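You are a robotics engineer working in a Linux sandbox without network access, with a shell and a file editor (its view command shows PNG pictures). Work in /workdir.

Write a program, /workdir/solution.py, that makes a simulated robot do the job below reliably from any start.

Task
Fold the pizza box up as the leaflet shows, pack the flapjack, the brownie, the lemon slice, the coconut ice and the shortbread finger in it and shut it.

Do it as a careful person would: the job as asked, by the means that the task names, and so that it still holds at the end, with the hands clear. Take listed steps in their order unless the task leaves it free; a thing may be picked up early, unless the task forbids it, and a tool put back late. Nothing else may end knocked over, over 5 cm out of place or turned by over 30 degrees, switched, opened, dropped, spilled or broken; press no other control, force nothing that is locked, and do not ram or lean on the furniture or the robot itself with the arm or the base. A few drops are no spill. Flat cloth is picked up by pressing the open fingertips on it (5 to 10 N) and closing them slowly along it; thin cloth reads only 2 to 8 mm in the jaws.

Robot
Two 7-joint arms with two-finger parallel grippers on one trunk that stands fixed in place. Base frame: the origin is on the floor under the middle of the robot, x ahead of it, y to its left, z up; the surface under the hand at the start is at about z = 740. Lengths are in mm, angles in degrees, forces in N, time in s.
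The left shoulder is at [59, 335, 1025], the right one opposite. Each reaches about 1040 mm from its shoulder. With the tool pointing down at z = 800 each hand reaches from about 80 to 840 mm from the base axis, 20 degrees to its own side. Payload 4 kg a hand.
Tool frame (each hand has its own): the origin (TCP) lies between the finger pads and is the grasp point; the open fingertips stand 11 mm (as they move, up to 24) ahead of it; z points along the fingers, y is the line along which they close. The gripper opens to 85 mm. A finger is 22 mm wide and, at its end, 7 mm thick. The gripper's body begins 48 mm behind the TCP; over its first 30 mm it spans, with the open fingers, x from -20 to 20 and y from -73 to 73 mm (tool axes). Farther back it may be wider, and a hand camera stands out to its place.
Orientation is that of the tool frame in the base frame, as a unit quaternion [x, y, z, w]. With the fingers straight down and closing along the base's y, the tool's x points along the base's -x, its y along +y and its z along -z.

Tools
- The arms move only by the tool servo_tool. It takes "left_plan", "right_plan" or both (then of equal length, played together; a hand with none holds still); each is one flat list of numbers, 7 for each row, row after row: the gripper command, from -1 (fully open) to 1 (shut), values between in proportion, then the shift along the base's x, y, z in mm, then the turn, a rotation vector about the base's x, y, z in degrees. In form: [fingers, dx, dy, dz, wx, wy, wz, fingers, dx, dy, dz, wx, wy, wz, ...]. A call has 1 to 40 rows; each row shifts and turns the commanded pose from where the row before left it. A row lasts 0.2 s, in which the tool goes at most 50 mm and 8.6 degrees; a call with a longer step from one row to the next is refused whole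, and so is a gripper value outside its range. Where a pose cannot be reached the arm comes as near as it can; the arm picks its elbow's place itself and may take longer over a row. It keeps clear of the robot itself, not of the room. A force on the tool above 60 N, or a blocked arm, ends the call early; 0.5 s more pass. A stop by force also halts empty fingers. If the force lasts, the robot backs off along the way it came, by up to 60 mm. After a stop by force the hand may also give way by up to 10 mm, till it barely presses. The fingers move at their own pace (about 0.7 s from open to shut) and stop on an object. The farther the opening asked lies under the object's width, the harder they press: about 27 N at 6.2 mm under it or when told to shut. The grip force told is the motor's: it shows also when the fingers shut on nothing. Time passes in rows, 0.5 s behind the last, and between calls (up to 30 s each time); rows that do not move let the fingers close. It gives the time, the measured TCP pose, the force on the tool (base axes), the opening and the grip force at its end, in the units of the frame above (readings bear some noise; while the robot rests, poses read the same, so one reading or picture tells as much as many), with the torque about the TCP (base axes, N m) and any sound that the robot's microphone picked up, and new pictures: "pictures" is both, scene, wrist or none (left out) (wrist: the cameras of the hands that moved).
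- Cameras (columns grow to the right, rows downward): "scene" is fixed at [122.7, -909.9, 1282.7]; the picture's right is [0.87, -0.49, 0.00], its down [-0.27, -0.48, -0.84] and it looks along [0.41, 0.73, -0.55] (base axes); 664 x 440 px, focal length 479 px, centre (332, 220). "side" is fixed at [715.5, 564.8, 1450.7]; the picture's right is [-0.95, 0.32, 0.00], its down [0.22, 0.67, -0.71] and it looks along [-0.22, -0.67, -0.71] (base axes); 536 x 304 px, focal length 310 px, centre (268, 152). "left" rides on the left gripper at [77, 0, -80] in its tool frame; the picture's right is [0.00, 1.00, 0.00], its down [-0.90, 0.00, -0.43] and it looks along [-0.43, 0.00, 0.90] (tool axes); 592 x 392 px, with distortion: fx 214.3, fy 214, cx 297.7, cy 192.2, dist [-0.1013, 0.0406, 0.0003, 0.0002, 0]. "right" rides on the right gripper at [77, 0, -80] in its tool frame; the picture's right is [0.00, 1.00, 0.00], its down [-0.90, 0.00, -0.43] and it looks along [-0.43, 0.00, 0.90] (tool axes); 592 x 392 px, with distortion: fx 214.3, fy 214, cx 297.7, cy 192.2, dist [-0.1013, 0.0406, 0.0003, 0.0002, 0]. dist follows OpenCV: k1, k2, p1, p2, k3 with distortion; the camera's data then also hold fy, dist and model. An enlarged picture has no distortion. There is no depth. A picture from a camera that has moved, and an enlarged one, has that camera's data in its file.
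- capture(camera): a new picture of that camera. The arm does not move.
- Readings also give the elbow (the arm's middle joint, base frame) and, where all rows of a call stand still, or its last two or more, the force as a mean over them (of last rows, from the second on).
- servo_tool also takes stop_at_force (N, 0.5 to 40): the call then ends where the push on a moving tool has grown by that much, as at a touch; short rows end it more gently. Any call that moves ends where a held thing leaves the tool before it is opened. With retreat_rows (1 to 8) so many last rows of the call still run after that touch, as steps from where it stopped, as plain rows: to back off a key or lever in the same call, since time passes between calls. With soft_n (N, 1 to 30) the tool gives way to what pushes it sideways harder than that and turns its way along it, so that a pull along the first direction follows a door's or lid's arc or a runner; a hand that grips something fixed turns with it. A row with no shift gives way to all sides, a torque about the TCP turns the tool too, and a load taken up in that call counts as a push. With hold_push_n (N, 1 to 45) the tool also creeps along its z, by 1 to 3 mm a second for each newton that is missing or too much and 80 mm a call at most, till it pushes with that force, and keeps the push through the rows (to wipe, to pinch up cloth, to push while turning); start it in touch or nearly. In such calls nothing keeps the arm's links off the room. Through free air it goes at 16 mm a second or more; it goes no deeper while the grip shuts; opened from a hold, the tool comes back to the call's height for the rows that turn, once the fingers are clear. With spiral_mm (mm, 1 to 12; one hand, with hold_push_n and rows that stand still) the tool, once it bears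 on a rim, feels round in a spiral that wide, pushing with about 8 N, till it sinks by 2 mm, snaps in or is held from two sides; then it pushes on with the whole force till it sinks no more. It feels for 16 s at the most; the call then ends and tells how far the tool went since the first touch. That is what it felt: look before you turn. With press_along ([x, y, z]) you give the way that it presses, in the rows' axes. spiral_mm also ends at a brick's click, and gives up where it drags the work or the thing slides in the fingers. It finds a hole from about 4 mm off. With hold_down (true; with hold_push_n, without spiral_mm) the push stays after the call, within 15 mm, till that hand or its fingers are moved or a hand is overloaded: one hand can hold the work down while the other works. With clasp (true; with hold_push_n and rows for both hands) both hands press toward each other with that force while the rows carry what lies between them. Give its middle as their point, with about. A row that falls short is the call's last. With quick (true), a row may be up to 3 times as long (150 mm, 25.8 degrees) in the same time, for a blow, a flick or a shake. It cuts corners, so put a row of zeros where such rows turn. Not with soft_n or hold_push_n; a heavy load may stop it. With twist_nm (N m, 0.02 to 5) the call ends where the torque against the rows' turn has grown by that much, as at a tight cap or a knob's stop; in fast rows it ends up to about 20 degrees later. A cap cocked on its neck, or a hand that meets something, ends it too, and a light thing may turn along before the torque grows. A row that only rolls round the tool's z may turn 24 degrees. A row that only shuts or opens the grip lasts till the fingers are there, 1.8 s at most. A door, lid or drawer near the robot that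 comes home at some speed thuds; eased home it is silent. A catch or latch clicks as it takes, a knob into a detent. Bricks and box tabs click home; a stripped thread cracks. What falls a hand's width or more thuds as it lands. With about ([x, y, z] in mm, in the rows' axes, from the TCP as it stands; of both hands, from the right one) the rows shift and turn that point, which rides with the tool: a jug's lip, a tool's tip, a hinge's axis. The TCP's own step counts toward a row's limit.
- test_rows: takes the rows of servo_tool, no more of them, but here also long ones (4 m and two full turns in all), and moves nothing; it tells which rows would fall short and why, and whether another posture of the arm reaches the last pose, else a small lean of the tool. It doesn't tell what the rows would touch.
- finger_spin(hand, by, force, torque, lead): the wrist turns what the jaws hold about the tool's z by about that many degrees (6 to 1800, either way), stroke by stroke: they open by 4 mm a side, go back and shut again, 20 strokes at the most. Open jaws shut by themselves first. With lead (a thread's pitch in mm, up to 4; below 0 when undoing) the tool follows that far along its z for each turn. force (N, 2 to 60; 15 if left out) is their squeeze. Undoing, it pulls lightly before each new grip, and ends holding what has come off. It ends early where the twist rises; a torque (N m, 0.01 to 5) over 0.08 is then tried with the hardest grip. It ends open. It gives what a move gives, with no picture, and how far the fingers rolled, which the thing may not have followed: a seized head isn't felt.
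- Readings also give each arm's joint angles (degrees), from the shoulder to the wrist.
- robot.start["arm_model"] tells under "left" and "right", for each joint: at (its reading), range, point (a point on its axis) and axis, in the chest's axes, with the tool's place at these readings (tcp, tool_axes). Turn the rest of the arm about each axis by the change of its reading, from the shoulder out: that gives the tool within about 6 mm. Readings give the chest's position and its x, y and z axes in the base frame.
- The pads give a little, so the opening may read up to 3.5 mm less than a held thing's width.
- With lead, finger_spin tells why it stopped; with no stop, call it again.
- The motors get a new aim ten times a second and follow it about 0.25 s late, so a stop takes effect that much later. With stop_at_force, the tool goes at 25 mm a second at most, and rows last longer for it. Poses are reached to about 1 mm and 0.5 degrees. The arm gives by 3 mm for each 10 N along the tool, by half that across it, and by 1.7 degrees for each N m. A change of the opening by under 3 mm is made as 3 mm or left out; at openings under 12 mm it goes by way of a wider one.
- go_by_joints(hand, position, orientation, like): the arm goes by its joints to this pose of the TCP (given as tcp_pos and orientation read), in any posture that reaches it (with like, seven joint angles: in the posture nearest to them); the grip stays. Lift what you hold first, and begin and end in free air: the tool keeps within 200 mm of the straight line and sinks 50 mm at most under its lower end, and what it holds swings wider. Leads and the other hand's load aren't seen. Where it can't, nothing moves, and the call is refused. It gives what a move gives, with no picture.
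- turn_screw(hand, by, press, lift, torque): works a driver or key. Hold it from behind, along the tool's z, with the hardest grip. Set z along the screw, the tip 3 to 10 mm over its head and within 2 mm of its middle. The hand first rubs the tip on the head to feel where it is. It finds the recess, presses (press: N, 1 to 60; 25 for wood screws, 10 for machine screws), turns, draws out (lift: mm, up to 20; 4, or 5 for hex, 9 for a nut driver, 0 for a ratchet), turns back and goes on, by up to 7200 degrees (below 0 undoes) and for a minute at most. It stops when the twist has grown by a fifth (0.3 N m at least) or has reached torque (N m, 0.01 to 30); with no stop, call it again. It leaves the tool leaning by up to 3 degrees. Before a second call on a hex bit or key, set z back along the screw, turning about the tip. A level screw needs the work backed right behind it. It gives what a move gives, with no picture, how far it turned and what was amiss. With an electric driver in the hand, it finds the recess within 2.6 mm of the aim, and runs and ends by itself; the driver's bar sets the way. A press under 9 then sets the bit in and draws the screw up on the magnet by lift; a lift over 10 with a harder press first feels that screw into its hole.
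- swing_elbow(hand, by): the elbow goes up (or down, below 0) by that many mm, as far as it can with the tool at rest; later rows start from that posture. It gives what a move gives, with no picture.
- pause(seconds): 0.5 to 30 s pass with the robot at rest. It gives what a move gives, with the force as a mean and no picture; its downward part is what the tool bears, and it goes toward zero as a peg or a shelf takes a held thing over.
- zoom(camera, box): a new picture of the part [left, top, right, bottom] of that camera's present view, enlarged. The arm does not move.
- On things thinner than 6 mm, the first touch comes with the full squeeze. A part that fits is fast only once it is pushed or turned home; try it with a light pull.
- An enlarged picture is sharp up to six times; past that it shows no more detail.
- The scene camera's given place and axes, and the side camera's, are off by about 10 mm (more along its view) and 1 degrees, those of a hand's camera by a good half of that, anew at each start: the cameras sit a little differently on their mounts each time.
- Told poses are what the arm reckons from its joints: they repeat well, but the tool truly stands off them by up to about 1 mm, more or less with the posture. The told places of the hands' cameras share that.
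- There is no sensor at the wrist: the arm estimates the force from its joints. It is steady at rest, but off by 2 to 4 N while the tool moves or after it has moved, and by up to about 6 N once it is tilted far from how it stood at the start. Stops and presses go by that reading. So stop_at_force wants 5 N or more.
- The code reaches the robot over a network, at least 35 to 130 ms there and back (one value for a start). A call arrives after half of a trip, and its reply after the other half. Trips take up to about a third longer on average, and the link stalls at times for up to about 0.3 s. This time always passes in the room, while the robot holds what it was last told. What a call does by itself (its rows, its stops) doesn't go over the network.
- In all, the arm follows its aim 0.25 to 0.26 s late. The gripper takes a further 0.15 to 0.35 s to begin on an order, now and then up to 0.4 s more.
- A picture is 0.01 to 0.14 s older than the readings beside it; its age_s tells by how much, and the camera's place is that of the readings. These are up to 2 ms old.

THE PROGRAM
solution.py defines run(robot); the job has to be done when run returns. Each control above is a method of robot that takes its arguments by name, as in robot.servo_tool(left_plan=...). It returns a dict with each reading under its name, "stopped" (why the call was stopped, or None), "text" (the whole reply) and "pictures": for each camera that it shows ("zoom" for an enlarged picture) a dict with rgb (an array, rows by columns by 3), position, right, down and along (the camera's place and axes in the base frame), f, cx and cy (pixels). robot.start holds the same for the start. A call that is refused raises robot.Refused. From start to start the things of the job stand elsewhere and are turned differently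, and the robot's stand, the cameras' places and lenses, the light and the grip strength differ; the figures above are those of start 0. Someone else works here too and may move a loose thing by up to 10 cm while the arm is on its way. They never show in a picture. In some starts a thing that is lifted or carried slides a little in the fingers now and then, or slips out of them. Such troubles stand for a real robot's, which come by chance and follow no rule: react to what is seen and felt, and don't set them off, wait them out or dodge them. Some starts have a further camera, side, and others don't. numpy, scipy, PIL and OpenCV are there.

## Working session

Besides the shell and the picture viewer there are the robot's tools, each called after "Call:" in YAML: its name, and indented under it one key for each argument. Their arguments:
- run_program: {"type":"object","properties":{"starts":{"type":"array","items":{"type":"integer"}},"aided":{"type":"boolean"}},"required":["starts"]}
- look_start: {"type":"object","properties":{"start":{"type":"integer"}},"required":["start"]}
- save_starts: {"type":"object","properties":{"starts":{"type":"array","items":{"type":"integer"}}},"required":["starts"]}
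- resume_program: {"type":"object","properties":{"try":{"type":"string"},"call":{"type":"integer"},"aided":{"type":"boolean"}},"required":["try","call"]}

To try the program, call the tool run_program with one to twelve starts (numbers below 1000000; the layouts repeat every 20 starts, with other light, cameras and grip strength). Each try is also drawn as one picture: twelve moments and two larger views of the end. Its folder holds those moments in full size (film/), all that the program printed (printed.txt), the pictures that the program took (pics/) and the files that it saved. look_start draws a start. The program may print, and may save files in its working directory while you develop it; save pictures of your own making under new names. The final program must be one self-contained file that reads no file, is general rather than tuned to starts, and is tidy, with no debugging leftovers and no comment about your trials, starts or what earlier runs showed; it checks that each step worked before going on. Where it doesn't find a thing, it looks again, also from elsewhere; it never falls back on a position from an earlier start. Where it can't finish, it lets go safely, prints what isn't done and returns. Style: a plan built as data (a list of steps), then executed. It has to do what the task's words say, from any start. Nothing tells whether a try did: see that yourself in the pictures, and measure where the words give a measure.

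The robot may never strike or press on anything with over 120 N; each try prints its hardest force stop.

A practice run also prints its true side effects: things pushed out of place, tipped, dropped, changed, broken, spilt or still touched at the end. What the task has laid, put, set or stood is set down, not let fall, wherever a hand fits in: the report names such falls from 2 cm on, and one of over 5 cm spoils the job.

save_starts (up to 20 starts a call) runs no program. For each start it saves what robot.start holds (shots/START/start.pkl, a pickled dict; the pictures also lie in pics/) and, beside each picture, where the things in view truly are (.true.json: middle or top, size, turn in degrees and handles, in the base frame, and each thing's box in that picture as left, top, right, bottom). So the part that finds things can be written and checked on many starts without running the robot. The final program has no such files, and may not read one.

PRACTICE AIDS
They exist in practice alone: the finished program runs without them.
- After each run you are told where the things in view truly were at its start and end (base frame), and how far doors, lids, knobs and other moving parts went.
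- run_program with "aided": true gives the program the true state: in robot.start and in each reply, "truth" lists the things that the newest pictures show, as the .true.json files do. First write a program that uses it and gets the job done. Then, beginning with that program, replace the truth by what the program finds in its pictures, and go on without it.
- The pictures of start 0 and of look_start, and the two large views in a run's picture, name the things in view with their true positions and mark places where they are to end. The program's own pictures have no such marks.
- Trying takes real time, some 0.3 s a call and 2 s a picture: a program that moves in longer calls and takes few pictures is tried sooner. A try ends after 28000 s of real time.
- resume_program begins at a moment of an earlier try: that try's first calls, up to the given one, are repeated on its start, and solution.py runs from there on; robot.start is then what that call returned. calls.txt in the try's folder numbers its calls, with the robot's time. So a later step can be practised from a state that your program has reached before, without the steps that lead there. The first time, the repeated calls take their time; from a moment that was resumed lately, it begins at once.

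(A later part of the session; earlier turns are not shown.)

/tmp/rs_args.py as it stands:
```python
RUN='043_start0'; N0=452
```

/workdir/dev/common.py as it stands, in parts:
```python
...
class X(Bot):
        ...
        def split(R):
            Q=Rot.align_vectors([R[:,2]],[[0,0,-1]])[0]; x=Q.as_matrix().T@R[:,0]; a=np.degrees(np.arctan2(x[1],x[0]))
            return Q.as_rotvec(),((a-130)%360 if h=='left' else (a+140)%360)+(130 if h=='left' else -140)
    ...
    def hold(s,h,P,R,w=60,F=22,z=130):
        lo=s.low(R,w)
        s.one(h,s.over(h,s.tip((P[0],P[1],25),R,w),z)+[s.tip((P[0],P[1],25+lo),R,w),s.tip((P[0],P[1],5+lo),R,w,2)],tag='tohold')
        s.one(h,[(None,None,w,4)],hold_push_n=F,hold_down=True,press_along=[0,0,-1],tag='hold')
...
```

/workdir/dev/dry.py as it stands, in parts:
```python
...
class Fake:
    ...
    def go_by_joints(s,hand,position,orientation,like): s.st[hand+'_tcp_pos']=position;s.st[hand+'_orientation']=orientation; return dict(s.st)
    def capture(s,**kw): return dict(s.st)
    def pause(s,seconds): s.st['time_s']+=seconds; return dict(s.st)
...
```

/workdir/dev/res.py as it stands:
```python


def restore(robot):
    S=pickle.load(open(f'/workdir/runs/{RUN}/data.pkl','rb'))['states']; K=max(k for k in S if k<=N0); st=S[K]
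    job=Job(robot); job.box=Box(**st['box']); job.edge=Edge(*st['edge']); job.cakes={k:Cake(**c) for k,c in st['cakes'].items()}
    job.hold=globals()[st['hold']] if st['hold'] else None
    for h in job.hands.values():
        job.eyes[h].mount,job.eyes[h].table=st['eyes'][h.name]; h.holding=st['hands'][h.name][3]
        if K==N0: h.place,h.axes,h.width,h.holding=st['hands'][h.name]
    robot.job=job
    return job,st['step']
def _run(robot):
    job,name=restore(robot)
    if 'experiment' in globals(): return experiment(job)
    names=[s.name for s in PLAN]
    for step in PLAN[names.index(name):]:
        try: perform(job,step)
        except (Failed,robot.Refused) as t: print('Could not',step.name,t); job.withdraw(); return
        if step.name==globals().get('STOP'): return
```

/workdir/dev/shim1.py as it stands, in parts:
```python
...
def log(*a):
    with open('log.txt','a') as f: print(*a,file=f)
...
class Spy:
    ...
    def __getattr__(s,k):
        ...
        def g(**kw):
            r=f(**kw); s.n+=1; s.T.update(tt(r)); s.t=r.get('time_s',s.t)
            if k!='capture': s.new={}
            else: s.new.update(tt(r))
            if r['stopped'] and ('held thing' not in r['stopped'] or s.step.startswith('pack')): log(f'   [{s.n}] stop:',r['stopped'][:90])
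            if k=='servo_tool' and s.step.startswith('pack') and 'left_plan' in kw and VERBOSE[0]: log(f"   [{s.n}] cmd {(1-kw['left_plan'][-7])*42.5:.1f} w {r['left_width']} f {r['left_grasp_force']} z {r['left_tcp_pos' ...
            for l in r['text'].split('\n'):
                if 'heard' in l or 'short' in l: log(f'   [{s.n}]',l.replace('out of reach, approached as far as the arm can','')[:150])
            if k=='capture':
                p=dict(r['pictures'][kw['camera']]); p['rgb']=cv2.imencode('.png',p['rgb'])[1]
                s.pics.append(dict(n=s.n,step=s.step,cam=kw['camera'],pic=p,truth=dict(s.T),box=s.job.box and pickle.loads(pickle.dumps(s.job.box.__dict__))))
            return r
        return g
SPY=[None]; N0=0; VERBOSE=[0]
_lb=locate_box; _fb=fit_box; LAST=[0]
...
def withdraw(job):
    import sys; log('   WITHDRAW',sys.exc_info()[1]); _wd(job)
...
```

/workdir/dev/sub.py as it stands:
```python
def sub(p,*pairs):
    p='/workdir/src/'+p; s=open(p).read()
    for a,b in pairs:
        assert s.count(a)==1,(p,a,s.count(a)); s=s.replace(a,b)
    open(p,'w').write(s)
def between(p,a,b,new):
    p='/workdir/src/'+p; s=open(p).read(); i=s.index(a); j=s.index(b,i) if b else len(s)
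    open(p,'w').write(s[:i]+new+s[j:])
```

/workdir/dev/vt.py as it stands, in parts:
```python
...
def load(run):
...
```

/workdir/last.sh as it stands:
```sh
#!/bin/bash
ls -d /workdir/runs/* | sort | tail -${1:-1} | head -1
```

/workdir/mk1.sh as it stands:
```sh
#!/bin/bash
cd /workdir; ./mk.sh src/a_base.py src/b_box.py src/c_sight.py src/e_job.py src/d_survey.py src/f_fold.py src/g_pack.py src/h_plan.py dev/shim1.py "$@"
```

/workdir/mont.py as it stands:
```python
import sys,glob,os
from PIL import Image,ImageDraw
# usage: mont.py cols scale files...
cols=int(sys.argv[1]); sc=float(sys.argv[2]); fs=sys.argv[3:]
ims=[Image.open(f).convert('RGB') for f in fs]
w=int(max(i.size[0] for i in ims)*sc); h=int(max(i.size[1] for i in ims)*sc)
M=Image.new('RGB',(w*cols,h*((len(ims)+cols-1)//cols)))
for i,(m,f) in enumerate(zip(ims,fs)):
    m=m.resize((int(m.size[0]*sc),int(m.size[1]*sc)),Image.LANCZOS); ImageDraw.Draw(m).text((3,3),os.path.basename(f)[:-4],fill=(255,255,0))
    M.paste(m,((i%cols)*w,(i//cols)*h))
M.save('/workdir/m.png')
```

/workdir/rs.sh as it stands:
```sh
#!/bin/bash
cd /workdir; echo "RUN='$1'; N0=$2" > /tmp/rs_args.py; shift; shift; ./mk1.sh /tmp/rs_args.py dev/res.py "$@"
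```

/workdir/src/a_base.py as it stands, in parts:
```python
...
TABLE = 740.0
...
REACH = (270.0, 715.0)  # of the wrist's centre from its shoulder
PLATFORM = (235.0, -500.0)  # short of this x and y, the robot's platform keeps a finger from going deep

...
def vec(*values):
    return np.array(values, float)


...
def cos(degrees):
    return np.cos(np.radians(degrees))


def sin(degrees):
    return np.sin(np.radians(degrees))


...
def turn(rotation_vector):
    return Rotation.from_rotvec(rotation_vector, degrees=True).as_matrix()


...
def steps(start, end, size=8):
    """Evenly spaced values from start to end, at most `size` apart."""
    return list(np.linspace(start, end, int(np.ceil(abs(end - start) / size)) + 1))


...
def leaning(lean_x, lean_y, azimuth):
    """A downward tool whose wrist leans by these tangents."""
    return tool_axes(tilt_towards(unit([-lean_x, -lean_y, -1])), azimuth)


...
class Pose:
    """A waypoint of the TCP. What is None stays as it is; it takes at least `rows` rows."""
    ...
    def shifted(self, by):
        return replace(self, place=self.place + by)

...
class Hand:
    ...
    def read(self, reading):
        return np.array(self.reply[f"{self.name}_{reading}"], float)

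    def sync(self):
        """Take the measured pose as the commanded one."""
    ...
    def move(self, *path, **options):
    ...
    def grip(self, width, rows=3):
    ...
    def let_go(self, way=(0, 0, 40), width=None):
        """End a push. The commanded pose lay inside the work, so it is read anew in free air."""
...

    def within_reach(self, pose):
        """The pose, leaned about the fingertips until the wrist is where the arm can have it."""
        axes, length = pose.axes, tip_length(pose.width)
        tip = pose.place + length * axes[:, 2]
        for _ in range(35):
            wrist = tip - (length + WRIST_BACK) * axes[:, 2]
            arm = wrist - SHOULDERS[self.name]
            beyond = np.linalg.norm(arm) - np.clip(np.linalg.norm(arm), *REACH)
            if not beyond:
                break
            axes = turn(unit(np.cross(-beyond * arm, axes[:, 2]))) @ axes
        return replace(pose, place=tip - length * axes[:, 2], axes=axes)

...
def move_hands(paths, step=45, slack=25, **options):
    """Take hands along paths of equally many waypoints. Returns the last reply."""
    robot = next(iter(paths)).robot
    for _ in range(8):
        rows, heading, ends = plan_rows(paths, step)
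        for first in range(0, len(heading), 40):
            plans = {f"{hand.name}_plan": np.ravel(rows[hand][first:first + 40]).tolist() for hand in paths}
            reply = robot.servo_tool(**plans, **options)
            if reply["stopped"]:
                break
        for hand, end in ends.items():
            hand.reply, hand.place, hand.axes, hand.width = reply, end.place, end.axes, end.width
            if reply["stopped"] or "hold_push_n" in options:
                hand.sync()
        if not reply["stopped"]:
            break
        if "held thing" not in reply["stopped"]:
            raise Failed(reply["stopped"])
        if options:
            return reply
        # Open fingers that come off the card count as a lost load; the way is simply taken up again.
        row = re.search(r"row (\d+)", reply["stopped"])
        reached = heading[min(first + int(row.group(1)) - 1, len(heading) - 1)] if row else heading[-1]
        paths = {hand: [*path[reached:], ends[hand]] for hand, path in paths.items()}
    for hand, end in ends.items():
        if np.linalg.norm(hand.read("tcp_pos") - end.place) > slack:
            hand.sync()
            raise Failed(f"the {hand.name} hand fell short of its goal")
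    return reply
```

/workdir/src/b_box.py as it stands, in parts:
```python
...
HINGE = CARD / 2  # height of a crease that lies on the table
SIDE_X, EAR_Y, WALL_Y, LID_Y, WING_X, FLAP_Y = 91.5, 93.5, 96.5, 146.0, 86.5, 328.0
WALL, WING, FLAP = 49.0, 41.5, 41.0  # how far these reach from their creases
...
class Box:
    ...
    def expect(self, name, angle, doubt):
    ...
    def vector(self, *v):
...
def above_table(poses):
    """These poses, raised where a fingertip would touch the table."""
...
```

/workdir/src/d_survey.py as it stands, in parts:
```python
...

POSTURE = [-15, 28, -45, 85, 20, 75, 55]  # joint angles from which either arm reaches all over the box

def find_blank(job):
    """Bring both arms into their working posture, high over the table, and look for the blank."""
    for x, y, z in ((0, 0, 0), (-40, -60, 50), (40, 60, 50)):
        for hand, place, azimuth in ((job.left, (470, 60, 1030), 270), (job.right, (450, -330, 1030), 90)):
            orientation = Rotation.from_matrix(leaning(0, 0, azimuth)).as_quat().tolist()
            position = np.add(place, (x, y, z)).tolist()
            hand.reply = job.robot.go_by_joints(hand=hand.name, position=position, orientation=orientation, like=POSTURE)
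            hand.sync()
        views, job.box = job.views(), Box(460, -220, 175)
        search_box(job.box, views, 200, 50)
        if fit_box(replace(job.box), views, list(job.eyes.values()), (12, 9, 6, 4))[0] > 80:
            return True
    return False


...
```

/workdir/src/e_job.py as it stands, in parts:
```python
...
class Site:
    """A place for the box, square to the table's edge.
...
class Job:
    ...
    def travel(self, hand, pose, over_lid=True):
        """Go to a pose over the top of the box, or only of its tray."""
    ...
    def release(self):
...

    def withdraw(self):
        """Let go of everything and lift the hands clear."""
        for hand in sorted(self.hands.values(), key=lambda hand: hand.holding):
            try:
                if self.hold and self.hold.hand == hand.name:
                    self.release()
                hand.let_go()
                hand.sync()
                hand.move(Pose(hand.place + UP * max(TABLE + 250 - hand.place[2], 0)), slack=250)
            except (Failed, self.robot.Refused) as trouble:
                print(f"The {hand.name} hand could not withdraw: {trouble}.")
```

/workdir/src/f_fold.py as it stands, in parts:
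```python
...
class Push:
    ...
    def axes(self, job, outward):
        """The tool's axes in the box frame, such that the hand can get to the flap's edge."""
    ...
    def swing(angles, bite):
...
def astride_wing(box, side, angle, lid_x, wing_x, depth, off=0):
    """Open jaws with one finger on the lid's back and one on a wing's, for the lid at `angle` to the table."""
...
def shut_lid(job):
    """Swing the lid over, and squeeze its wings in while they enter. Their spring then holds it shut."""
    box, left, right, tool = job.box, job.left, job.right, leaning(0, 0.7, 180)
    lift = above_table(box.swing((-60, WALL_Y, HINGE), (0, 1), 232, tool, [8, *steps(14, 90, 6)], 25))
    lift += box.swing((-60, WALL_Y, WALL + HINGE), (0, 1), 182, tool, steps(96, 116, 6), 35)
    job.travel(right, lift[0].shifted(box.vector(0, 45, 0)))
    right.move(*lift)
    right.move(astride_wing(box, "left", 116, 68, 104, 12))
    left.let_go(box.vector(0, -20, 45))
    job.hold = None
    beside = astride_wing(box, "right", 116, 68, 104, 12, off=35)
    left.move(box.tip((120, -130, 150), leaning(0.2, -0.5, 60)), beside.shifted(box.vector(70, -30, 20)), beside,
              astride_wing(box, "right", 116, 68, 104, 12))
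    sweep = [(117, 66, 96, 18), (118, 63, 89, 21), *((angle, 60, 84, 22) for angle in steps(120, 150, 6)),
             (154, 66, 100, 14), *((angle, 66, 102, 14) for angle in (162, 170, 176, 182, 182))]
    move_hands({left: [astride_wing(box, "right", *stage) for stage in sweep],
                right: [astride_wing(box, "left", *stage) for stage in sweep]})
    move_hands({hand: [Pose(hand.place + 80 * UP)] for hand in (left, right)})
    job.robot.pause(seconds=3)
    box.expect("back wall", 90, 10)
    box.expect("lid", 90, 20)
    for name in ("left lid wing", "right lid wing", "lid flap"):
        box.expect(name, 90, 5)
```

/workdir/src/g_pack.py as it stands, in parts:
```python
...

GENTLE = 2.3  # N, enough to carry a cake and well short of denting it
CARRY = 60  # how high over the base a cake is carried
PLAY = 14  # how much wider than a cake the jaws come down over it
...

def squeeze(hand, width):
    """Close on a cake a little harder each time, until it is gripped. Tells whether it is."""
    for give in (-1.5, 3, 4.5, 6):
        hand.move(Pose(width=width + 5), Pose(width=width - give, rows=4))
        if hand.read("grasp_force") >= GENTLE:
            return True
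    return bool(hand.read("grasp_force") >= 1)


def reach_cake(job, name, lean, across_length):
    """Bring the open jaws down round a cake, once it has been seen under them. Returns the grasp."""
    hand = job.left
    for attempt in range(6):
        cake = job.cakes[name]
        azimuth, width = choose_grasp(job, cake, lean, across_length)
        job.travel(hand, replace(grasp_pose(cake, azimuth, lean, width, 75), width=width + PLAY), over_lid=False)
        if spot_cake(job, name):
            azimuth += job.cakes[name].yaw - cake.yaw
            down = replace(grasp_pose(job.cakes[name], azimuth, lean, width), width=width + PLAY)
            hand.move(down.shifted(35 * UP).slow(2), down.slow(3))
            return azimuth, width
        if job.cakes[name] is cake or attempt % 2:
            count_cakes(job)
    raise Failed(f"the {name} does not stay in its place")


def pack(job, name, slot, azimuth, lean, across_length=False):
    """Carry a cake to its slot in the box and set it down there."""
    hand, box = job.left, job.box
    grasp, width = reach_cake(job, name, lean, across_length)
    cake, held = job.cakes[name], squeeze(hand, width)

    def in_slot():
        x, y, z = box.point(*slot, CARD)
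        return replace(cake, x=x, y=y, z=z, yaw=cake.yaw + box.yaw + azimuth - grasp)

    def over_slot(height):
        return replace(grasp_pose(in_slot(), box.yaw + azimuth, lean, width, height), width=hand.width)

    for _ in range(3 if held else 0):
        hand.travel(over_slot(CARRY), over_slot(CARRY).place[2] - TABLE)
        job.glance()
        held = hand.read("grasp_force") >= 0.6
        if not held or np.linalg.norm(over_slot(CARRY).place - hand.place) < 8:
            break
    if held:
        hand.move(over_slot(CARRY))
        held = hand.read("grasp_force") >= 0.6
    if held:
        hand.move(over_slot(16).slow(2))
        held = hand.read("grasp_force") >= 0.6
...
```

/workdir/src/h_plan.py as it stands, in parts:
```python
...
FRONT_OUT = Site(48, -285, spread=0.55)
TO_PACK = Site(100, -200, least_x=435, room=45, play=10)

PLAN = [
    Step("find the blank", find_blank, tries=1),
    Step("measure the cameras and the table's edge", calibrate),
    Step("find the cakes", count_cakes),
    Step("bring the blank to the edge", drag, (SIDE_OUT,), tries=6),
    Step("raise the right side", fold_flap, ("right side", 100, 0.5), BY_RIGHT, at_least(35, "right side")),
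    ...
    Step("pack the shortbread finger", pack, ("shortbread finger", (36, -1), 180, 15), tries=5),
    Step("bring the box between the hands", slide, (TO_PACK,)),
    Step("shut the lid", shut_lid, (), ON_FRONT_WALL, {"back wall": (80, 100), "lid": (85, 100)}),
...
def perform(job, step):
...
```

View /workdir/m.png

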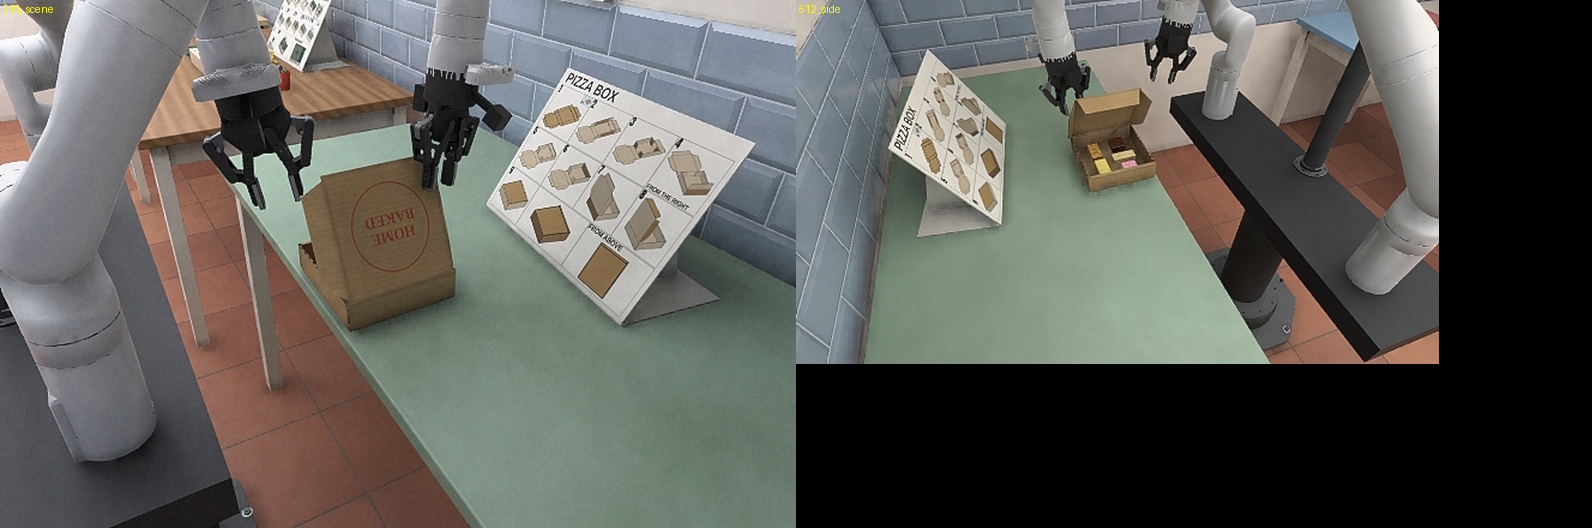

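```bash
cd /workdir
python3 - <<'E'
import sys; sys.path.insert(0,'dev')
from sub import *
between('g_pack.py','def squeeze(','def reach_cake','''def is_gripping(hand):
    return bool(hand.read("grasp_force") >= 0.6)


''')
sub('g_pack.py',('GENTLE = 2.3  # N, enough to carry a cake and well short of denting it\n','GIVE = 3  # how much narrower than a cake the jaws are told to go: enough to carry it, too little to dent it\n'),
('''    cake, held = job.cakes[name], squeeze(hand, width)
''','''    hand.grip(width - GIVE, rows=5)
    cake, held = job.cakes[name], is_gripping(hand)
'''))
s=open('src/g_pack.py').read().replace('held = hand.read("grasp_force") >= 0.6','held = is_gripping(hand)'); open('src/g_pack.py','w').write(s)
sub('f_fold.py',('''    lift = above_table(box.swing((-60, WALL_Y, HINGE), (0, 1), 232, tool, [8, *steps(14, 90, 6)], 25))
    lift += box.swing((-60, WALL_Y, WALL + HINGE), (0, 1), 182, tool, steps(96, 116, 6), 35)
    job.travel(right, lift[0].shifted(box.vector(0, 45, 0)))
''','''    lift = []
    for angle in steps(np.clip(box.angles["back wall"] + box.angles["lid"] - 18, 8, 104), 116, 6):
        wall = np.clip(angle - box.angles["lid"], 0, 90)
        crease = (-60, WALL_Y + WALL * cos(wall), HINGE + WALL * sin(wall))
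        lift += above_table(box.swing(crease, (0, 1), FLAP_Y - LID_Y, tool, [angle], 25 if angle < 93 else 35))
    job.travel(right, lift[0].shifted(box.vector(0, 45, 0)))
'''))
sub('h_plan.py',('play=10)\n','play=10)\nTO_SHUT = Site(110, -40, least_x=435, play=10)\n'),('between the hands", slide, (TO_PACK,)','between the hands", slide, (TO_SHUT,)'))
E
cat > /tmp/ex.py <<'E'
E
./rs.sh 043_start0 439 /tmp/ex.py; python3 - <<'E'
import pickle
S=pickle.load(open('/workdir/runs/043_start0/data.pkl','rb'))['states']; print([(k,v['step']) for k,v in S.items()][-3:])
E
cat > /tmp/ex.py <<'E'
def experiment(job):
    for step in PLAN[-2:]: perform(job,step)
E
./rs.sh 043_start0 440 /tmp/ex.py
```

```text
[(410, 'pack the coconut ice'), (426, 'pack the shortbread finger'), (440, 'shut the lid')]
```

Call:
resume_program:
  try: "043_start0"
  call: 440
  aided: true

```text
start 0: the program crashed; ended at 862 s after 27 calls; force stops 0; side effects: wj flapjack broken; wj box flap is still touched; picture: runs/049_start0/film.png
truly, at the start (base frame, mm): pizza box middle [543.0, -259.0, 741.0], turned 143.0 degrees; flapjack middle [649.0, 249.0, 749.0], turned 63.0 degrees; pizza box inside top [542.0, -260.0, 743.0], turned 143.0 degrees; brownie middle [488.0, 184.0, 750.0], turned 104.0 degrees; lemon slice middle [507.0, 18.0, 750.0], turned -170.0 degrees; coconut ice middle [630.0, 157.0, 750.0], turned -179.0 degrees; shortbread finger middle [676.0, 99.0, 748.0], turned 16.0 degrees; pizza box right side middle [450.0, -190.0, 741.0], turned to 0.0 degrees (shut 90.0, open 0.0); pizza box back wall middle [471.0, -356.0, 741.0], turned to -0.0 degrees (shut 90.0, open 0.0); pizza box right back ear middle [379.0, -287.0, 741.0], turned to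 0.0 degrees (shut 90.0, open 0.0); pizza box front wall middle [615.0, -162.0, 741.0], turned to -0.0 degrees (shut 90.0, open 0.0); pizza box right front ear middle [523.0, -92.0, 741.0], turned to -0.0 degrees (shut 90.0, open 0.0); pizza box left side middle [636.0, -328.0, 741.0], turned to -0.0 degrees (shut 90.0, open 0.0); pizza box wall top middle [632.0, -140.0, 741.0], turned to -0.0 degrees (shut 90.0, open 0.0); pizza box left back ear middle [564.0, -424.0, 741.0], turned to 0.0 degrees (shut 90.0, open 0.0); pizza box inner wall middle [648.0, -118.0, 741.0], turned to 0.0 degrees (shut 90.0, open 0.0)
truly, at the end (base frame, mm): pizza box middle [546.0, 34.0, 741.0], turned 140.0 degrees; flapjack middle [548.0, -22.0, 752.0], turned 50.0 degrees; pizza box inside top [545.0, 33.0, 743.0], turned 140.0 degrees; brownie middle [482.0, 14.0, 753.0], turned 50.0 degrees; lemon slice middle [595.0, 38.0, 753.0], turned 51.0 degrees; coconut ice middle [550.0, 100.0, 753.0], turned 141.0 degrees; shortbread finger middle [516.0, 58.0, 751.0], turned -39.0 degrees; pizza box lid flap middle [502.0, -17.0, 964.0], turned to 102.6 degrees (shut 90.0, open 0.0); pizza box left lid wing middle [568.0, -90.0, 881.0], turned to 56.4 degrees (shut 90.0, open 0.0); pizza box right lid wing middle [418.0, 36.0, 881.0], turned to 51.6 degrees (shut 90.0, open 0.0); pizza box lid middle [484.0, -39.0, 880.0], turned to 18.5 degrees (shut 90.0, open 0.0); pizza box right side middle [476.0, 94.0, 766.0], turned to 88.8 degrees (shut 90.0, open 0.0); pizza box left back ear middle [537.0, -77.0, 766.0], turned to 95.6 degrees (shut 90.0, open 0.0); pizza box right back ear middle [438.0, 8.0, 766.0], turned to 97.1 degrees (shut 90.0, open 0.0); pizza box wall top middle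 [607.0, 106.0, 790.0], turned to 80.9 degrees (shut 90.0, open 0.0); pizza box left side middle [616.0, -25.0, 766.0], turned to 89.0 degrees (shut 90.0, open 0.0)
truly, parts that move: pizza box right side turns from 90 (shut) to 0 (open) degrees: 0 at the start, 0 to 88.8 on the way, 88.8 at the end; pizza box back wall turns from 90 (shut) to 0 (open) degrees: -0 at the start, -0 to 90.7 on the way, 83.4 at the end; pizza box right back ear turns from 90 (shut) to 0 (open) degrees: 0 at the start, 0 to 97.2 on the way, 97.1 at the end; pizza box front wall turns from 90 (shut) to 0 (open) degrees: -0 at the start, -0 to 90.1 on the way, 89.5 at the end; pizza box right front ear turns from 90 (shut) to 0 (open) degrees: -0 at the start, -0 to -0 on the way, -0 at the end; pizza box left side turns from 90 (shut) to 0 (open) degrees: -0 at the start, -0 to 89 on the way, 89 at the end; pizza box wall top turns from 90 (shut) to 0 (open) degrees: -0 at the start, -0 to 80.9 on the way, 80.9 at the end; pizza box left back ear turns from 90 (shut) to 0 (open) degrees: 0 at the start, 0 to 95.6 on the way, 95.6 at the end
^^^^^^^^^^^
  File "solution.py", line 1221, in shut_lid
    left.move(box.tip((120, -130, 150), leaning(0.2, -0.5, 60)), beside.shifted(box.vector(70, -30, 20)), beside,
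    ~~~~~~~~~^^^^^^^^^^^^^^^^^^^^^^^^^^^^^^^^^^^^^^^^^^^^^^^^^^^^^^^^^^^^^^^^^^^^^^^^^^^^^^^^^^^^^^^^^^^^^^^^^^^^
              astride_wing(box, "right", 116, 68, 104, 12))
              ^^^^^^^^^^^^^^^^^^^^^^^^^^^^^^^^^^^^^^^^^^^^^
  File "solution.py", line 141, in move
    return move_hands({self: path}, **options)
  File "solution.py", line 1485, in move_hands
    r=_mh(paths,**kw)
  File "solution.py", line 253, in move_hands
    raise Failed(f"the {hand.name} hand fell short of its goal")
<run_path>.Failed: the left hand fell short of its goal

During handling of the above exception, another exception occurred:

Traceback (most recent call last):
  File "solution.py", line 1494, in run
    try: _run(s)
         ~~~~^^^
  File "solution.py", line 1511, in _run
    if 'experiment' in globals(): return experiment(job)
                                         ~~~~~~~~~~^^^^^
  File "solution.py", line 1518, in experiment
    for step in PLAN[-2:]: perform(job,step)
                           ~~~~~~~^^^^^^^^^^
  File "solution.py", line 1476, in perform
    _perform(job,step)
    ~~~~~~~~^^^^^^^^^^
  File "solution.py", line 1402, in perform
    job.look()
    ~~~~~~~~^^
  File "solution.py", line 845, in look
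    self.go_to({hand: self.lookout(hand, shift) for hand in self.free_hands()})
    ~~~~~~~~~~^^^^^^^^^^^^^^^^^^^^^^^^^^^^^^^^^^^^^^^^^^^^^^^^^^^^^^^^^^^^^^^^^
  File "solution.py", line 840, in go_to
    self.travel(hand, poses[hand])
    ~~~~~~~~~~~^^^^^^^^^^^^^^^^^^^
  File "solution.py", line 816, in travel
    hand.travel(pose, max(self.box.top() + 60, 115) if over_lid else 100)
    ~~~~~~~~~~~^^^^^^^^^^^^^^^^^^^^^^^^^^^^^^^^^^^^^^^^^^^^^^^^^^^^^^^^^^
  File "solution.py", line 199, in travel
    self.move(*path, pose)
    ~~~~~~~~~^^^^^^^^^^^^^
  File "solution.py", line 141, in move
    return move_hands({self: path}, **options)
  File "solution.py", line 1485, in move_hands
    r=_mh(paths,**kw)
  File "solution.py", line 253, in move_hands
    raise Failed(f"the {hand.name} hand fell short of its goal")
<run_path>.Failed: the left hand fell short of its goal
```

```bash
cd /workdir; cat $(./last.sh)/log.txt | cut -c1-200
```

```text
bring the box between the hands @440
shut the lid @452
   [464] left hand : row 12 (row 12: the arm would meet the other arm; short by 34.0 mm and 0.0 degrees)
   WITHDRAW the left hand fell short of its goal
   [465] left hand : row 1 (row 1: the arm would meet the other arm; short by 34.0 mm and 0.0 degrees)
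   [465] off left 34/0 [69. 29. 17. 86. -3. 59. 54.] [-0.5 -0.3 -0.1]
end 467 861.8 real 81
```

```bash
cd /workdir; cat > dev/fk.py <<'E'
import pickle,numpy as np
from scipy.spatial.transform import Rotation as Rt
AM=pickle.load(open('/workdir/shots/0/start.pkl','rb'))['arm_model']
def fk(side,q):
    m=AM[side]; R=np.eye(3); t=np.zeros(3); P=[]
    for a,p,q0,qi in zip(m['axis'],m['point'],m['at'],q):
        p=np.array(p,float); P.append(R@p+t+(0,0,1024.8)); Ri=Rt.from_rotvec(np.array(a)*(qi-q0),degrees=True).as_matrix()
        t=t+R@(p-Ri@p); R=R@Ri
    return np.array(P+[R@np.array(m['tcp'])+t+(0,0,1024.8)]),R@np.array(m['tool_axes']).T
def gap(ql,qr):
    A,_=fk('left',ql); B,_=fk('right',qr); ts=np.linspace(0,1,12)[:,None]; best=[]
    for i in range(1,7):
        for j in range(1,7):
            a=A[i]+ts*(A[i+1]-A[i]); b=B[j]+ts*(B[j+1]-B[j]); best.append((np.linalg.norm(a[:,None]-b,axis=2).min().round(),i,j))
    return sorted(best)[:3]
E
cat > /tmp/ex.py <<'E'
exec(open('/workdir/dev/fk.py').read())
def experiment(job):
    r=job.robot.pause(seconds=0.5)
    for h in job.hands.values():
        h.reply=r; h.sync(); log(h.name,h.read('joint angles'),h.read('elbow'),h.place,h.place-309*h.axes[:,2],h.axes[:,0]); log(fk(h.name,h.read('joint angles'))[0].round())
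    log(gap(job.left.read('joint angles'),job.right.read('joint angles')))
    for c in ('scene','side'):
        job.robot.r.capture(camera=c)
    for by in (-40,-40,-40):
        r=job.robot.swing_elbow(hand='right',by=by); job.right.reply=r; log(r['right_elbow'],r['right_joint angles'],r['stopped'],gap(r['left_joint angles'],r['right_joint angles']))
E
./rs.sh 049_start0 464 /tmp/ex.py; grep -n "" runs/049_start0/calls.txt | tail -3
```

```text
465:465 856.8 s servo_tool
466:466 857.8 s servo_tool
467:467 861.8 s servo_tool
```

Call:
resume_program:
  try: "049_start0"
  call: 464

```text
start 0: the program ran to its end; ended at 863 s after 6 calls; force stops 0; side effects: wj flapjack broken; wj box lid is still touched; picture: runs/050_start0/film.png
truly, at the start (base frame, mm): pizza box middle [543.0, -259.0, 741.0], turned 143.0 degrees; flapjack middle [649.0, 249.0, 749.0], turned 63.0 degrees; pizza box inside top [542.0, -260.0, 743.0], turned 143.0 degrees; brownie middle [488.0, 184.0, 750.0], turned 104.0 degrees; lemon slice middle [507.0, 18.0, 750.0], turned -170.0 degrees; coconut ice middle [630.0, 157.0, 750.0], turned -179.0 degrees; shortbread finger middle [676.0, 99.0, 748.0], turned 16.0 degrees; pizza box right side middle [450.0, -190.0, 741.0], turned to 0.0 degrees (shut 90.0, open 0.0); pizza box back wall middle [471.0, -356.0, 741.0], turned to -0.0 degrees (shut 90.0, open 0.0); pizza box right back ear middle [379.0, -287.0, 741.0], turned to 0.0 degrees (shut 90.0, open 0.0); pizza box front wall middle [615.0, -162.0, 741.0], turned to -0.0 degrees (shut 90.0, open 0.0); pizza box right front ear middle [523.0, -92.0, 741.0], turned to -0.0 degrees (shut 90.0, open 0.0); pizza box left side middle [636.0, -328.0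, 741.0], turned to -0.0 degrees (shut 90.0, open 0.0); pizza box wall top middle [632.0, -140.0, 741.0], turned to -0.0 degrees (shut 90.0, open 0.0); pizza box left back ear middle [564.0, -424.0, 741.0], turned to 0.0 degrees (shut 90.0, open 0.0); pizza box inner wall middle [648.0, -118.0, 741.0], turned to 0.0 degrees (shut 90.0, open 0.0)
truly, at the end (base frame, mm): pizza box middle [482.0, -38.0, 741.0], turned -179.0 degrees; flapjack middle [520.0, -79.0, 752.0], turned 91.0 degrees; pizza box inside top [482.0, -39.0, 743.0], turned -179.0 degrees; brownie middle [447.0, -94.0, 753.0], turned 91.0 degrees; lemon slice middle [518.0, -4.0, 753.0], turned 92.0 degrees; coconut ice middle [444.0, 15.0, 753.0], turned -179.0 degrees; shortbread finger middle [445.0, -37.0, 751.0], turned 2.0 degrees; pizza box left lid wing middle [580.0, -77.0, 869.0], turned to 56.5 degrees (shut 90.0, open 0.0); pizza box right lid wing middle [384.0, -82.0, 869.0], turned to 51.4 degrees (shut 90.0, open 0.0); pizza box lid flap middle [482.0, -41.0, 943.0], turned to 102.6 degrees (shut 90.0, open 0.0); pizza box lid middle [483.0, -95.0, 873.0], turned to 24.2 degrees (shut 90.0, open 0.0); pizza box left side middle [574.0, -36.0, 766.0], turned to 89.0 degrees (shut 90.0, open 0.0); pizza box left back ear middle [549.0, -127.0, 766.0], turned to 95.6 degrees (shut 90.0, open 0.0); pizza box back wall middle [484.0, -134.0, 766.0], turned to 90.7 degrees (shut 90.0, open 0.0); pizza box right back ear middle [418.0, -129.0, 766.0], turned to 97.2 degrees (shut 90.0, open 0.0); pizza box right side middle [390.0, -40.0, 766.0], turned to 88.8 degrees (shut 90.0, open 0.0)
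truly, parts that move: pizza box right side turns from 90 (shut) to 0 (open) degrees: 0 at the start, 0 to 88.8 on the way, 88.8 at the end; pizza box back wall turns from 90 (shut) to 0 (open) degrees: -0 at the start, -0 to 90.7 on the way, 90.7 at the end; pizza box right back ear turns from 90 (shut) to 0 (open) degrees: 0 at the start, 0 to 97.2 on the way, 97.2 at the end; pizza box front wall turns from 90 (shut) to 0 (open) degrees: -0 at the start, -0 to 90.1 on the way, 89.5 at the end; pizza box right front ear turns from 90 (shut) to 0 (open) degrees: -0 at the start, -0 to -0 on the way, -0 at the end; pizza box left side turns from 90 (shut) to 0 (open) degrees: -0 at the start, -0 to 89 on the way, 89 at the end; pizza box wall top turns from 90 (shut) to 0 (open) degrees: -0 at the start, -0 to 80.9 on the way, 80.9 at the end; pizza box left back ear turns from 90 (shut) to 0 (open) degrees: 0 at the start, 0 to 95.6 on the way, 95.6 at the end
```

```bash
cd /workdir; cat $(./last.sh)/log.txt | cut -c1-200; python3 mont.py 2 1.0 $(./last.sh)/pics/*scene.png $(./last.sh)/pics/*side.png
```

```text
left [69.4 29.  16.6 86.4 -2.7 58.6 53.9] [ 138.   139.1 1392. ] [ 357.9 -101.6  956.3] [ 311.5  -88.1 1261.5] [-0.3 -1.  -0. ]
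[[  60.  330.  896.]
 [  65.  332. 1025.]
 [ 107.  239. 1209.]
 [ 138.  140. 1392.]
 [ 252.  -12. 1306.]
 [ 312.  -88. 1263.]
 [ 337.  -95. 1097.]
 [ 358. -101.  957.]]
right [ 27.7  47.6   5.7  55.7  -5.1  85.6 -93.2] [ 338.  -189.9 1308.1] [572.9 -79.1 930.4] [ 617.4  -65.2 1235.9] [ 0.3 -0.9 -0. ]
[[  60. -330.  896.]
 [  63. -335. 1025.]
 [ 203. -268. 1167.]
 [ 338. -190. 1308.]
 [ 523. -105. 1260.]
 [ 617.  -65. 1236.]
 [ 593.  -73. 1071.]
 [ 573.  -79.  930.]]
[(np.float64(112.0), 4, 3), (np.float64(112.0), 5, 3), (np.float64(115.0), 4, 2)]
[399.0, -288.9, 1270.1] [8.1, 54.9, -46.8, 54.2, 33.0, 90.9, -115.0] None [(np.float64(201.0), 5, 3), (np.float64(203.0), 4, 3), (np.float64(211.0), 5, 2)]
[427.9, -316.0, 1229.2] [3.7, 61.8, -67.8, 53.9, 49.7, 97.7, -123.0] None [(np.float64(217.0), 6, 6), (np.float64(223.0), 5, 3), (np.float64(231.0), 4, 3)]
[444.9, -325.0, 1194.0] [2.4, 67.2, -81.4, 53.9, 61.0, 103.5, -127.4] None [(np.float64(217.0), 6, 6), (np.float64(232.0), 5, 3), (np.float64(237.0), 5, 2)]
end 468 862.8 real 12
```

View /workdir/m.png

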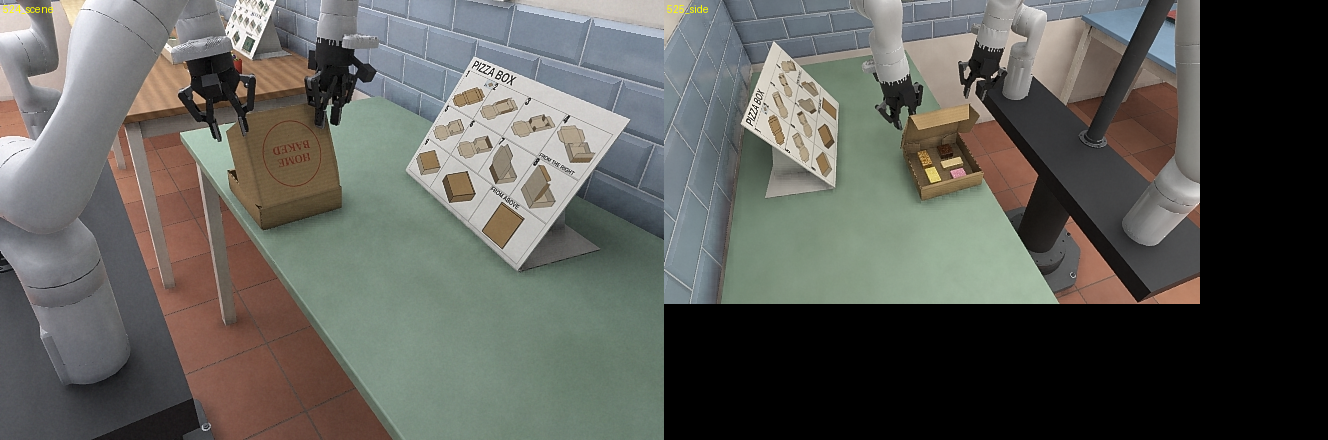

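```bash
cd /workdir
python3 - <<'E'
import sys; sys.path.insert(0,'dev')
from sub import *
sub('f_fold.py',('''    right.move(*lift)
    right.move(astride_wing(box, "left", 116, 68, 104, 12))
''','''    box.expect("back wall", 45, 30)
    box.expect("lid", 35, 30)
    right.move(*lift, astride_wing(box, "left", 116, 68, 104, 12))
    job.robot.swing_elbow(hand="right", by=-60)  # out of the way of the left wrist
'''))
sub('a_base.py',('''            if reply["stopped"] or "hold_push_n" in options:
''','''            if reply["stopped"] or "hold_push_n" in options or re.search(f"{hand.name} hand.*short by", reply["text"]):
'''))
between('e_job.py','    def withdraw(self):',None,'''    def withdraw(self):
        """Let go of everything and lift the hands clear. A hand that the other one hinders gets a second turn."""
        for hand in 2 * sorted(self.hands.values(), key=lambda hand: hand.holding):
            try:
                if self.hold and self.hold.hand == hand.name:
                    self.release()
                hand.let_go()
                hand.sync()
                if hand.place[2] < TABLE + 270:
                    hand.move(Pose(vec(*hand.place[:2], TABLE + 290)))
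            except (Failed, self.robot.Refused) as trouble:
                print(f"The {hand.name} hand could not withdraw: {trouble}.")
''')
s=open('dev/shim1.py').read()
s=s.replace("""            for l in r['text'].split('\\n'):""","""            if 'left_joint angles' in r and 'right_joint angles' in r and k!='capture' and (G:=gap(r['left_joint angles'],r['right_joint angles'])[0])[0]<(400 if VERBOSE[0]==2 else 150): log(f'   [{s.n}] gap {G[0]:.0f} links {G[1:]} j3 {r["left_joint angles"][2]} {r["right_joint angles"][2]}')
            for l in r['text'].split('\\n'):""")
s=s.replace("SPY=[None]; N0=0;",open('dev/fk.py').read().replace("AM=pickle.load(open('/workdir/shots/0/start.pkl','rb'))['arm_model']","AM="+repr(__import__('pickle').load(open('shots/0/start.pkl','rb'))['arm_model']))+"SPY=[None]; N0=0;")
open('dev/shim1.py','w').write(s)
E
cat > /tmp/ex.py <<'E'
VERBOSE[0]=2
E
python3 - <<'E'
import pickle
S=pickle.load(open('/workdir/runs/049_start0/data.pkl','rb'))['states']; print([(k,v['step']) for k,v in S.items()][-3:])
E
./rs.sh 049_start0 452 /tmp/ex.py
```

```text
[(440, 'bring the box between the hands'), (452, 'shut the lid')]
```

Call:
resume_program:
  try: "049_start0"
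  call: 452
  aided: true

```text
start 0: the program ran to its end; ended at 944 s after 57 calls; force stops 0; side effects: wj flapjack broken; picture: runs/051_start0/film.png
truly, at the start (base frame, mm): pizza box middle [543.0, -259.0, 741.0], turned 143.0 degrees; flapjack middle [649.0, 249.0, 749.0], turned 63.0 degrees; pizza box inside top [542.0, -260.0, 743.0], turned 143.0 degrees; brownie middle [488.0, 184.0, 750.0], turned 104.0 degrees; lemon slice middle [507.0, 18.0, 750.0], turned -170.0 degrees; coconut ice middle [630.0, 157.0, 750.0], turned -179.0 degrees; shortbread finger middle [676.0, 99.0, 748.0], turned 16.0 degrees; pizza box right side middle [450.0, -190.0, 741.0], turned to 0.0 degrees (shut 90.0, open 0.0); pizza box back wall middle [471.0, -356.0, 741.0], turned to -0.0 degrees (shut 90.0, open 0.0); pizza box right back ear middle [379.0, -287.0, 741.0], turned to 0.0 degrees (shut 90.0, open 0.0); pizza box front wall middle [615.0, -162.0, 741.0], turned to -0.0 degrees (shut 90.0, open 0.0); pizza box right front ear middle [523.0, -92.0, 741.0], turned to -0.0 degrees (shut 90.0, open 0.0); pizza box left side middle [636.0, -328.0, 741.0], turned to -0.0 degrees (shut 90.0, open 0.0); pizza box wall top middle [632.0, -140.0, 741.0], turned to -0.0 degrees (shut 90.0, open 0.0); pizza box left back ear middle [564.0, -424.0, 741.0], turned to 0.0 degrees (shut 90.0, open 0.0); pizza box inner wall middle [648.0, -118.0, 741.0], turned to 0.0 degrees (shut 90.0, open 0.0)
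truly, at the end (base frame, mm): pizza box middle [484.0, -35.0, 741.0], turned -177.0 degrees; flapjack middle [524.0, -76.0, 752.0], turned 93.0 degrees; pizza box inside top [484.0, -37.0, 743.0], turned -177.0 degrees; brownie middle [451.0, -92.0, 753.0], turned 93.0 degrees; lemon slice middle [519.0, 0.0, 753.0], turned 93.0 degrees; coconut ice middle [445.0, 16.0, 753.0], turned -177.0 degrees; shortbread finger middle [448.0, -36.0, 751.0], turned 4.0 degrees; pizza box lid flap middle [497.0, -288.0, 905.0], turned to 102.6 degrees (shut 90.0, open 0.0); pizza box lid middle [494.0, -238.0, 831.0], turned to 9.6 degrees (shut 90.0, open 0.0); pizza box right lid wing middle [395.0, -235.0, 844.0], turned to 51.4 degrees (shut 90.0, open 0.0); pizza box left lid wing middle [591.0, -225.0, 845.0], turned to 56.5 degrees (shut 90.0, open 0.0); pizza box wall top middle [480.0, 58.0, 790.0], turned to 80.9 degrees (shut 90.0, open 0.0); pizza box front wall middle [479.0, 62.0, 766.0], turned to 89.5 degrees (shut 90.0, open 0.0); pizza box inner wall middle [480.0, 55.0, 767.0], turned to 98.2 degrees (shut 90.0, open 0.0); pizza box right back ear middle [424.0, -128.0, 766.0], turned to 97.2 degrees (shut 90.0, open 0.0); pizza box back wall middle [490.0, -152.0, 755.0], turned to 33.8 degrees (shut 90.0, open 0.0)
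truly, parts that move: pizza box right side turns from 90 (shut) to 0 (open) degrees: 0 at the start, 0 to 88.8 on the way, 88.8 at the end; pizza box back wall turns from 90 (shut) to 0 (open) degrees: -0 at the start, -0 to 90.7 on the way, 33.8 at the end; pizza box right back ear turns from 90 (shut) to 0 (open) degrees: 0 at the start, 0 to 97.2 on the way, 97.2 at the end; pizza box front wall turns from 90 (shut) to 0 (open) degrees: -0 at the start, -0 to 89.6 on the way, 89.5 at the end; pizza box right front ear turns from 90 (shut) to 0 (open) degrees: -0 at the start, -0 to -0 on the way, -0 at the end; pizza box left side turns from 90 (shut) to 0 (open) degrees: -0 at the start, -0 to 89 on the way, 88.9 at the end; pizza box wall top turns from 90 (shut) to 0 (open) degrees: -0 at the start, -0 to 80.9 on the way, 80.9 at the end; pizza box left back ear turns from 90 (shut) to 0 (open) degrees: 0 at the start, 0 to 95.6 on the way, 95.6 at the end
The left hand could not withdraw: the left hand fell short of its goal.
The left hand could not withdraw: the left hand fell short of its goal.
The left hand could not withdraw: the left hand fell short of its goal.
Could not shut the lid the left hand fell short of its goal
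```

```bash
cd /workdir; cat $(./last.sh)/log.txt | cut -c1-200
```

```text
shut the lid @452
   [453] gap 292 links (6, 6) j3 -10.3 -30.3
   [454] gap 300 links (6, 6) j3 -9.3 -30.3
   [457] gap 336 links (6, 6) j3 -14.7 -30.3
   [458] gap 340 links (6, 6) j3 -15.8 -30.3
   [461] gap 212 links (6, 6) j3 -15.9 5.6
   [462] gap 212 links (6, 6) j3 -15.9 59.9
   [463] gap 210 links (6, 6) j3 -13.5 59.9
   [464] gap 114 links (5, 2) j3 -3.7 59.9
   [464] left hand : row 9 (row 9: the arm would meet the other arm; short by 30.0 mm and 4.0 degrees)
   WITHDRAW the left hand fell short of its goal
   [465] gap 106 links (5, 2) j3 -55.4 59.9
   [465] left hand : row 2 (row 2: the arm would meet the other arm; short by 41.0 mm and 0.0 degrees)
   [466] gap 144 links (5, 2) j3 -55.3 58.7
   [467] gap 135 links (5, 2) j3 -57.6 58.7
   [468] gap 235 links (6, 6) j3 -57.7 49.8
   [469] gap 326 links (6, 6) j3 -32.1 49.8
   [471] box 483,-37/181.7 d=[2. 2. 1.] q=449/1.00  BW=33 LID=8(8)
   [472] gap 287 links (6, 6) j3 -61.2 49.8
   [473] gap 306 links (6, 6) j3 -56.1 49.8
   [476] gap 346 links (6, 6) j3 -48.8 49.8
   [477] gap 351 links (6, 6) j3 -48.0 49.8
   [480] gap 215 links (6, 6) j3 -48.2 59.5
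   [481] gap 215 links (6, 6) j3 -48.2 85.7
   [482] gap 213 links (6, 6) j3 -52.7 85.6
   [483] gap 102 links (5, 2) j3 -46.8 85.5
   [483] left hand : row 8 (row 8: the arm would meet the other arm; short by 16.0 mm and 2.0 degrees)
   WITHDRAW the left hand fell short of its goal
   [484] gap 101 links (5, 2) j3 -46.9 85.5
   [484] left hand : row 1 (row 1: the arm would meet the other arm; short by 43.0 mm and 0.0 degrees)
   [485] gap 180 links (5, 2) j3 -46.9 67.7
   [486] gap 157 links (5, 2) j3 -54.0 67.7
   [487] gap 255 links (6, 6) j3 -54.0 53.1
   [488] gap 325 links (6, 6) j3 -25.3 53.1
   [490] box 483,-36/182.4 d=[1. 1. 1.] q=453/1.00  BW=34(34) LID=8(9)
   [491] gap 286 links (6, 6) j3 -55.5 54.3
   [492] gap 304 links (6, 6) j3 -51.3 54.3
   [495] gap 344 links (6, 6) j3 -45.2 54.3
   [496] gap 348 links (6, 6) j3 -44.5 54.3
   [499] gap 213 links (6, 6) j3 -44.7 61.2
   [500] gap 213 links (6, 6) j3 -44.8 87.7
   [501] gap 211 links (6, 6) j3 -48.7 87.5
   [502] gap 122 links (5, 2) j3 -43.6 87.5
   [502] left hand : row 8 (row 8: the arm would meet the other arm; short by 34.0 mm and 4.0 degrees)
   WITHDRAW the left hand fell short of its goal
   [503] gap 123 links (5, 2) j3 -43.6 87.5
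   [503] left hand : row 1 (row 1: the arm would meet the other arm; short by 32.0 mm and 0.0 degrees)
   [504] gap 204 links (5, 2) j3 -43.6 69.6
   [505] gap 177 links (5, 2) j3 -51.1 69.7
   [506] gap 266 links (6, 6) j3 -51.1 56.2
   [507] gap 327 links (6, 6) j3 -23.0 56.3
   [509] box 484,-35/183.0 d=[1. 1. 1.] q=451/1.00  BW=33(34) LID=10(10)
   WITHDRAW the left hand fell short of its goal
end 509 943.6 real 176
```

```bash
cd /workdir
python3 - <<'E'
import sys; sys.path.insert(0,'dev')
from sub import *
sub('f_fold.py',('''    job.robot.swing_elbow(hand="right", by=-60)  # out of the way of the left wrist
''',''),('''    job.travel(right, lift[0].shifted(box.vector(0, 45, 0)))
''','''    behind = lift[0].shifted(box.vector(0, 45, 0))
    job.travel(right, replace(behind, place=vec(*behind.place[:2], TABLE + 280)))
    right.set_elbow(-75)  # out of the way of the left wrist
    job.travel(right, behind)
'''))
sub('a_base.py',('''    def within_reach(self, pose):
''','''    def go_by_joints(self, place, axes, like):
        orientation = Rotation.from_matrix(axes).as_quat().tolist()
        self.reply = self.robot.go_by_joints(hand=self.name, position=place.tolist(), orientation=orientation,
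                                             like=like.tolist())
        self.sync()

    def set_elbow(self, third_joint):
        """Swing the elbow round until the third joint is near this angle. Below 0 it points outwards."""
        joints = self.read("joint angles")
        self.go_by_joints(self.place, self.axes, joints + ELBOW_SWING * (third_joint - joints[2]))

    def within_reach(self, pose):
'''),('PLATFORM = (','ELBOW_SWING = np.array([0.4, -0.15, 1, 0, -0.7, -0.1, 0.4])  # how the joints turn when only the elbow moves\nPLATFORM = ('))
sub('d_survey.py',('''            orientation = Rotation.from_matrix(leaning(0, 0, azimuth)).as_quat().tolist()
            position = np.add(place, (x, y, z)).tolist()
            hand.reply = job.robot.go_by_joints(hand=hand.name, position=position, orientation=orientation, like=POSTURE)
            hand.sync()
''','''            hand.go_by_joints(vec(x, y, z) + place, leaning(0, 0, azimuth), POSTURE)
'''),('POSTURE = [-15, 28, -45, 85, 20, 75, 55]','POSTURE = vec(-15, 28, -45, 85, 20, 75, 55)'))
E
./rs.sh 049_start0 452 /tmp/ex.py
```

```text
(no output)
```

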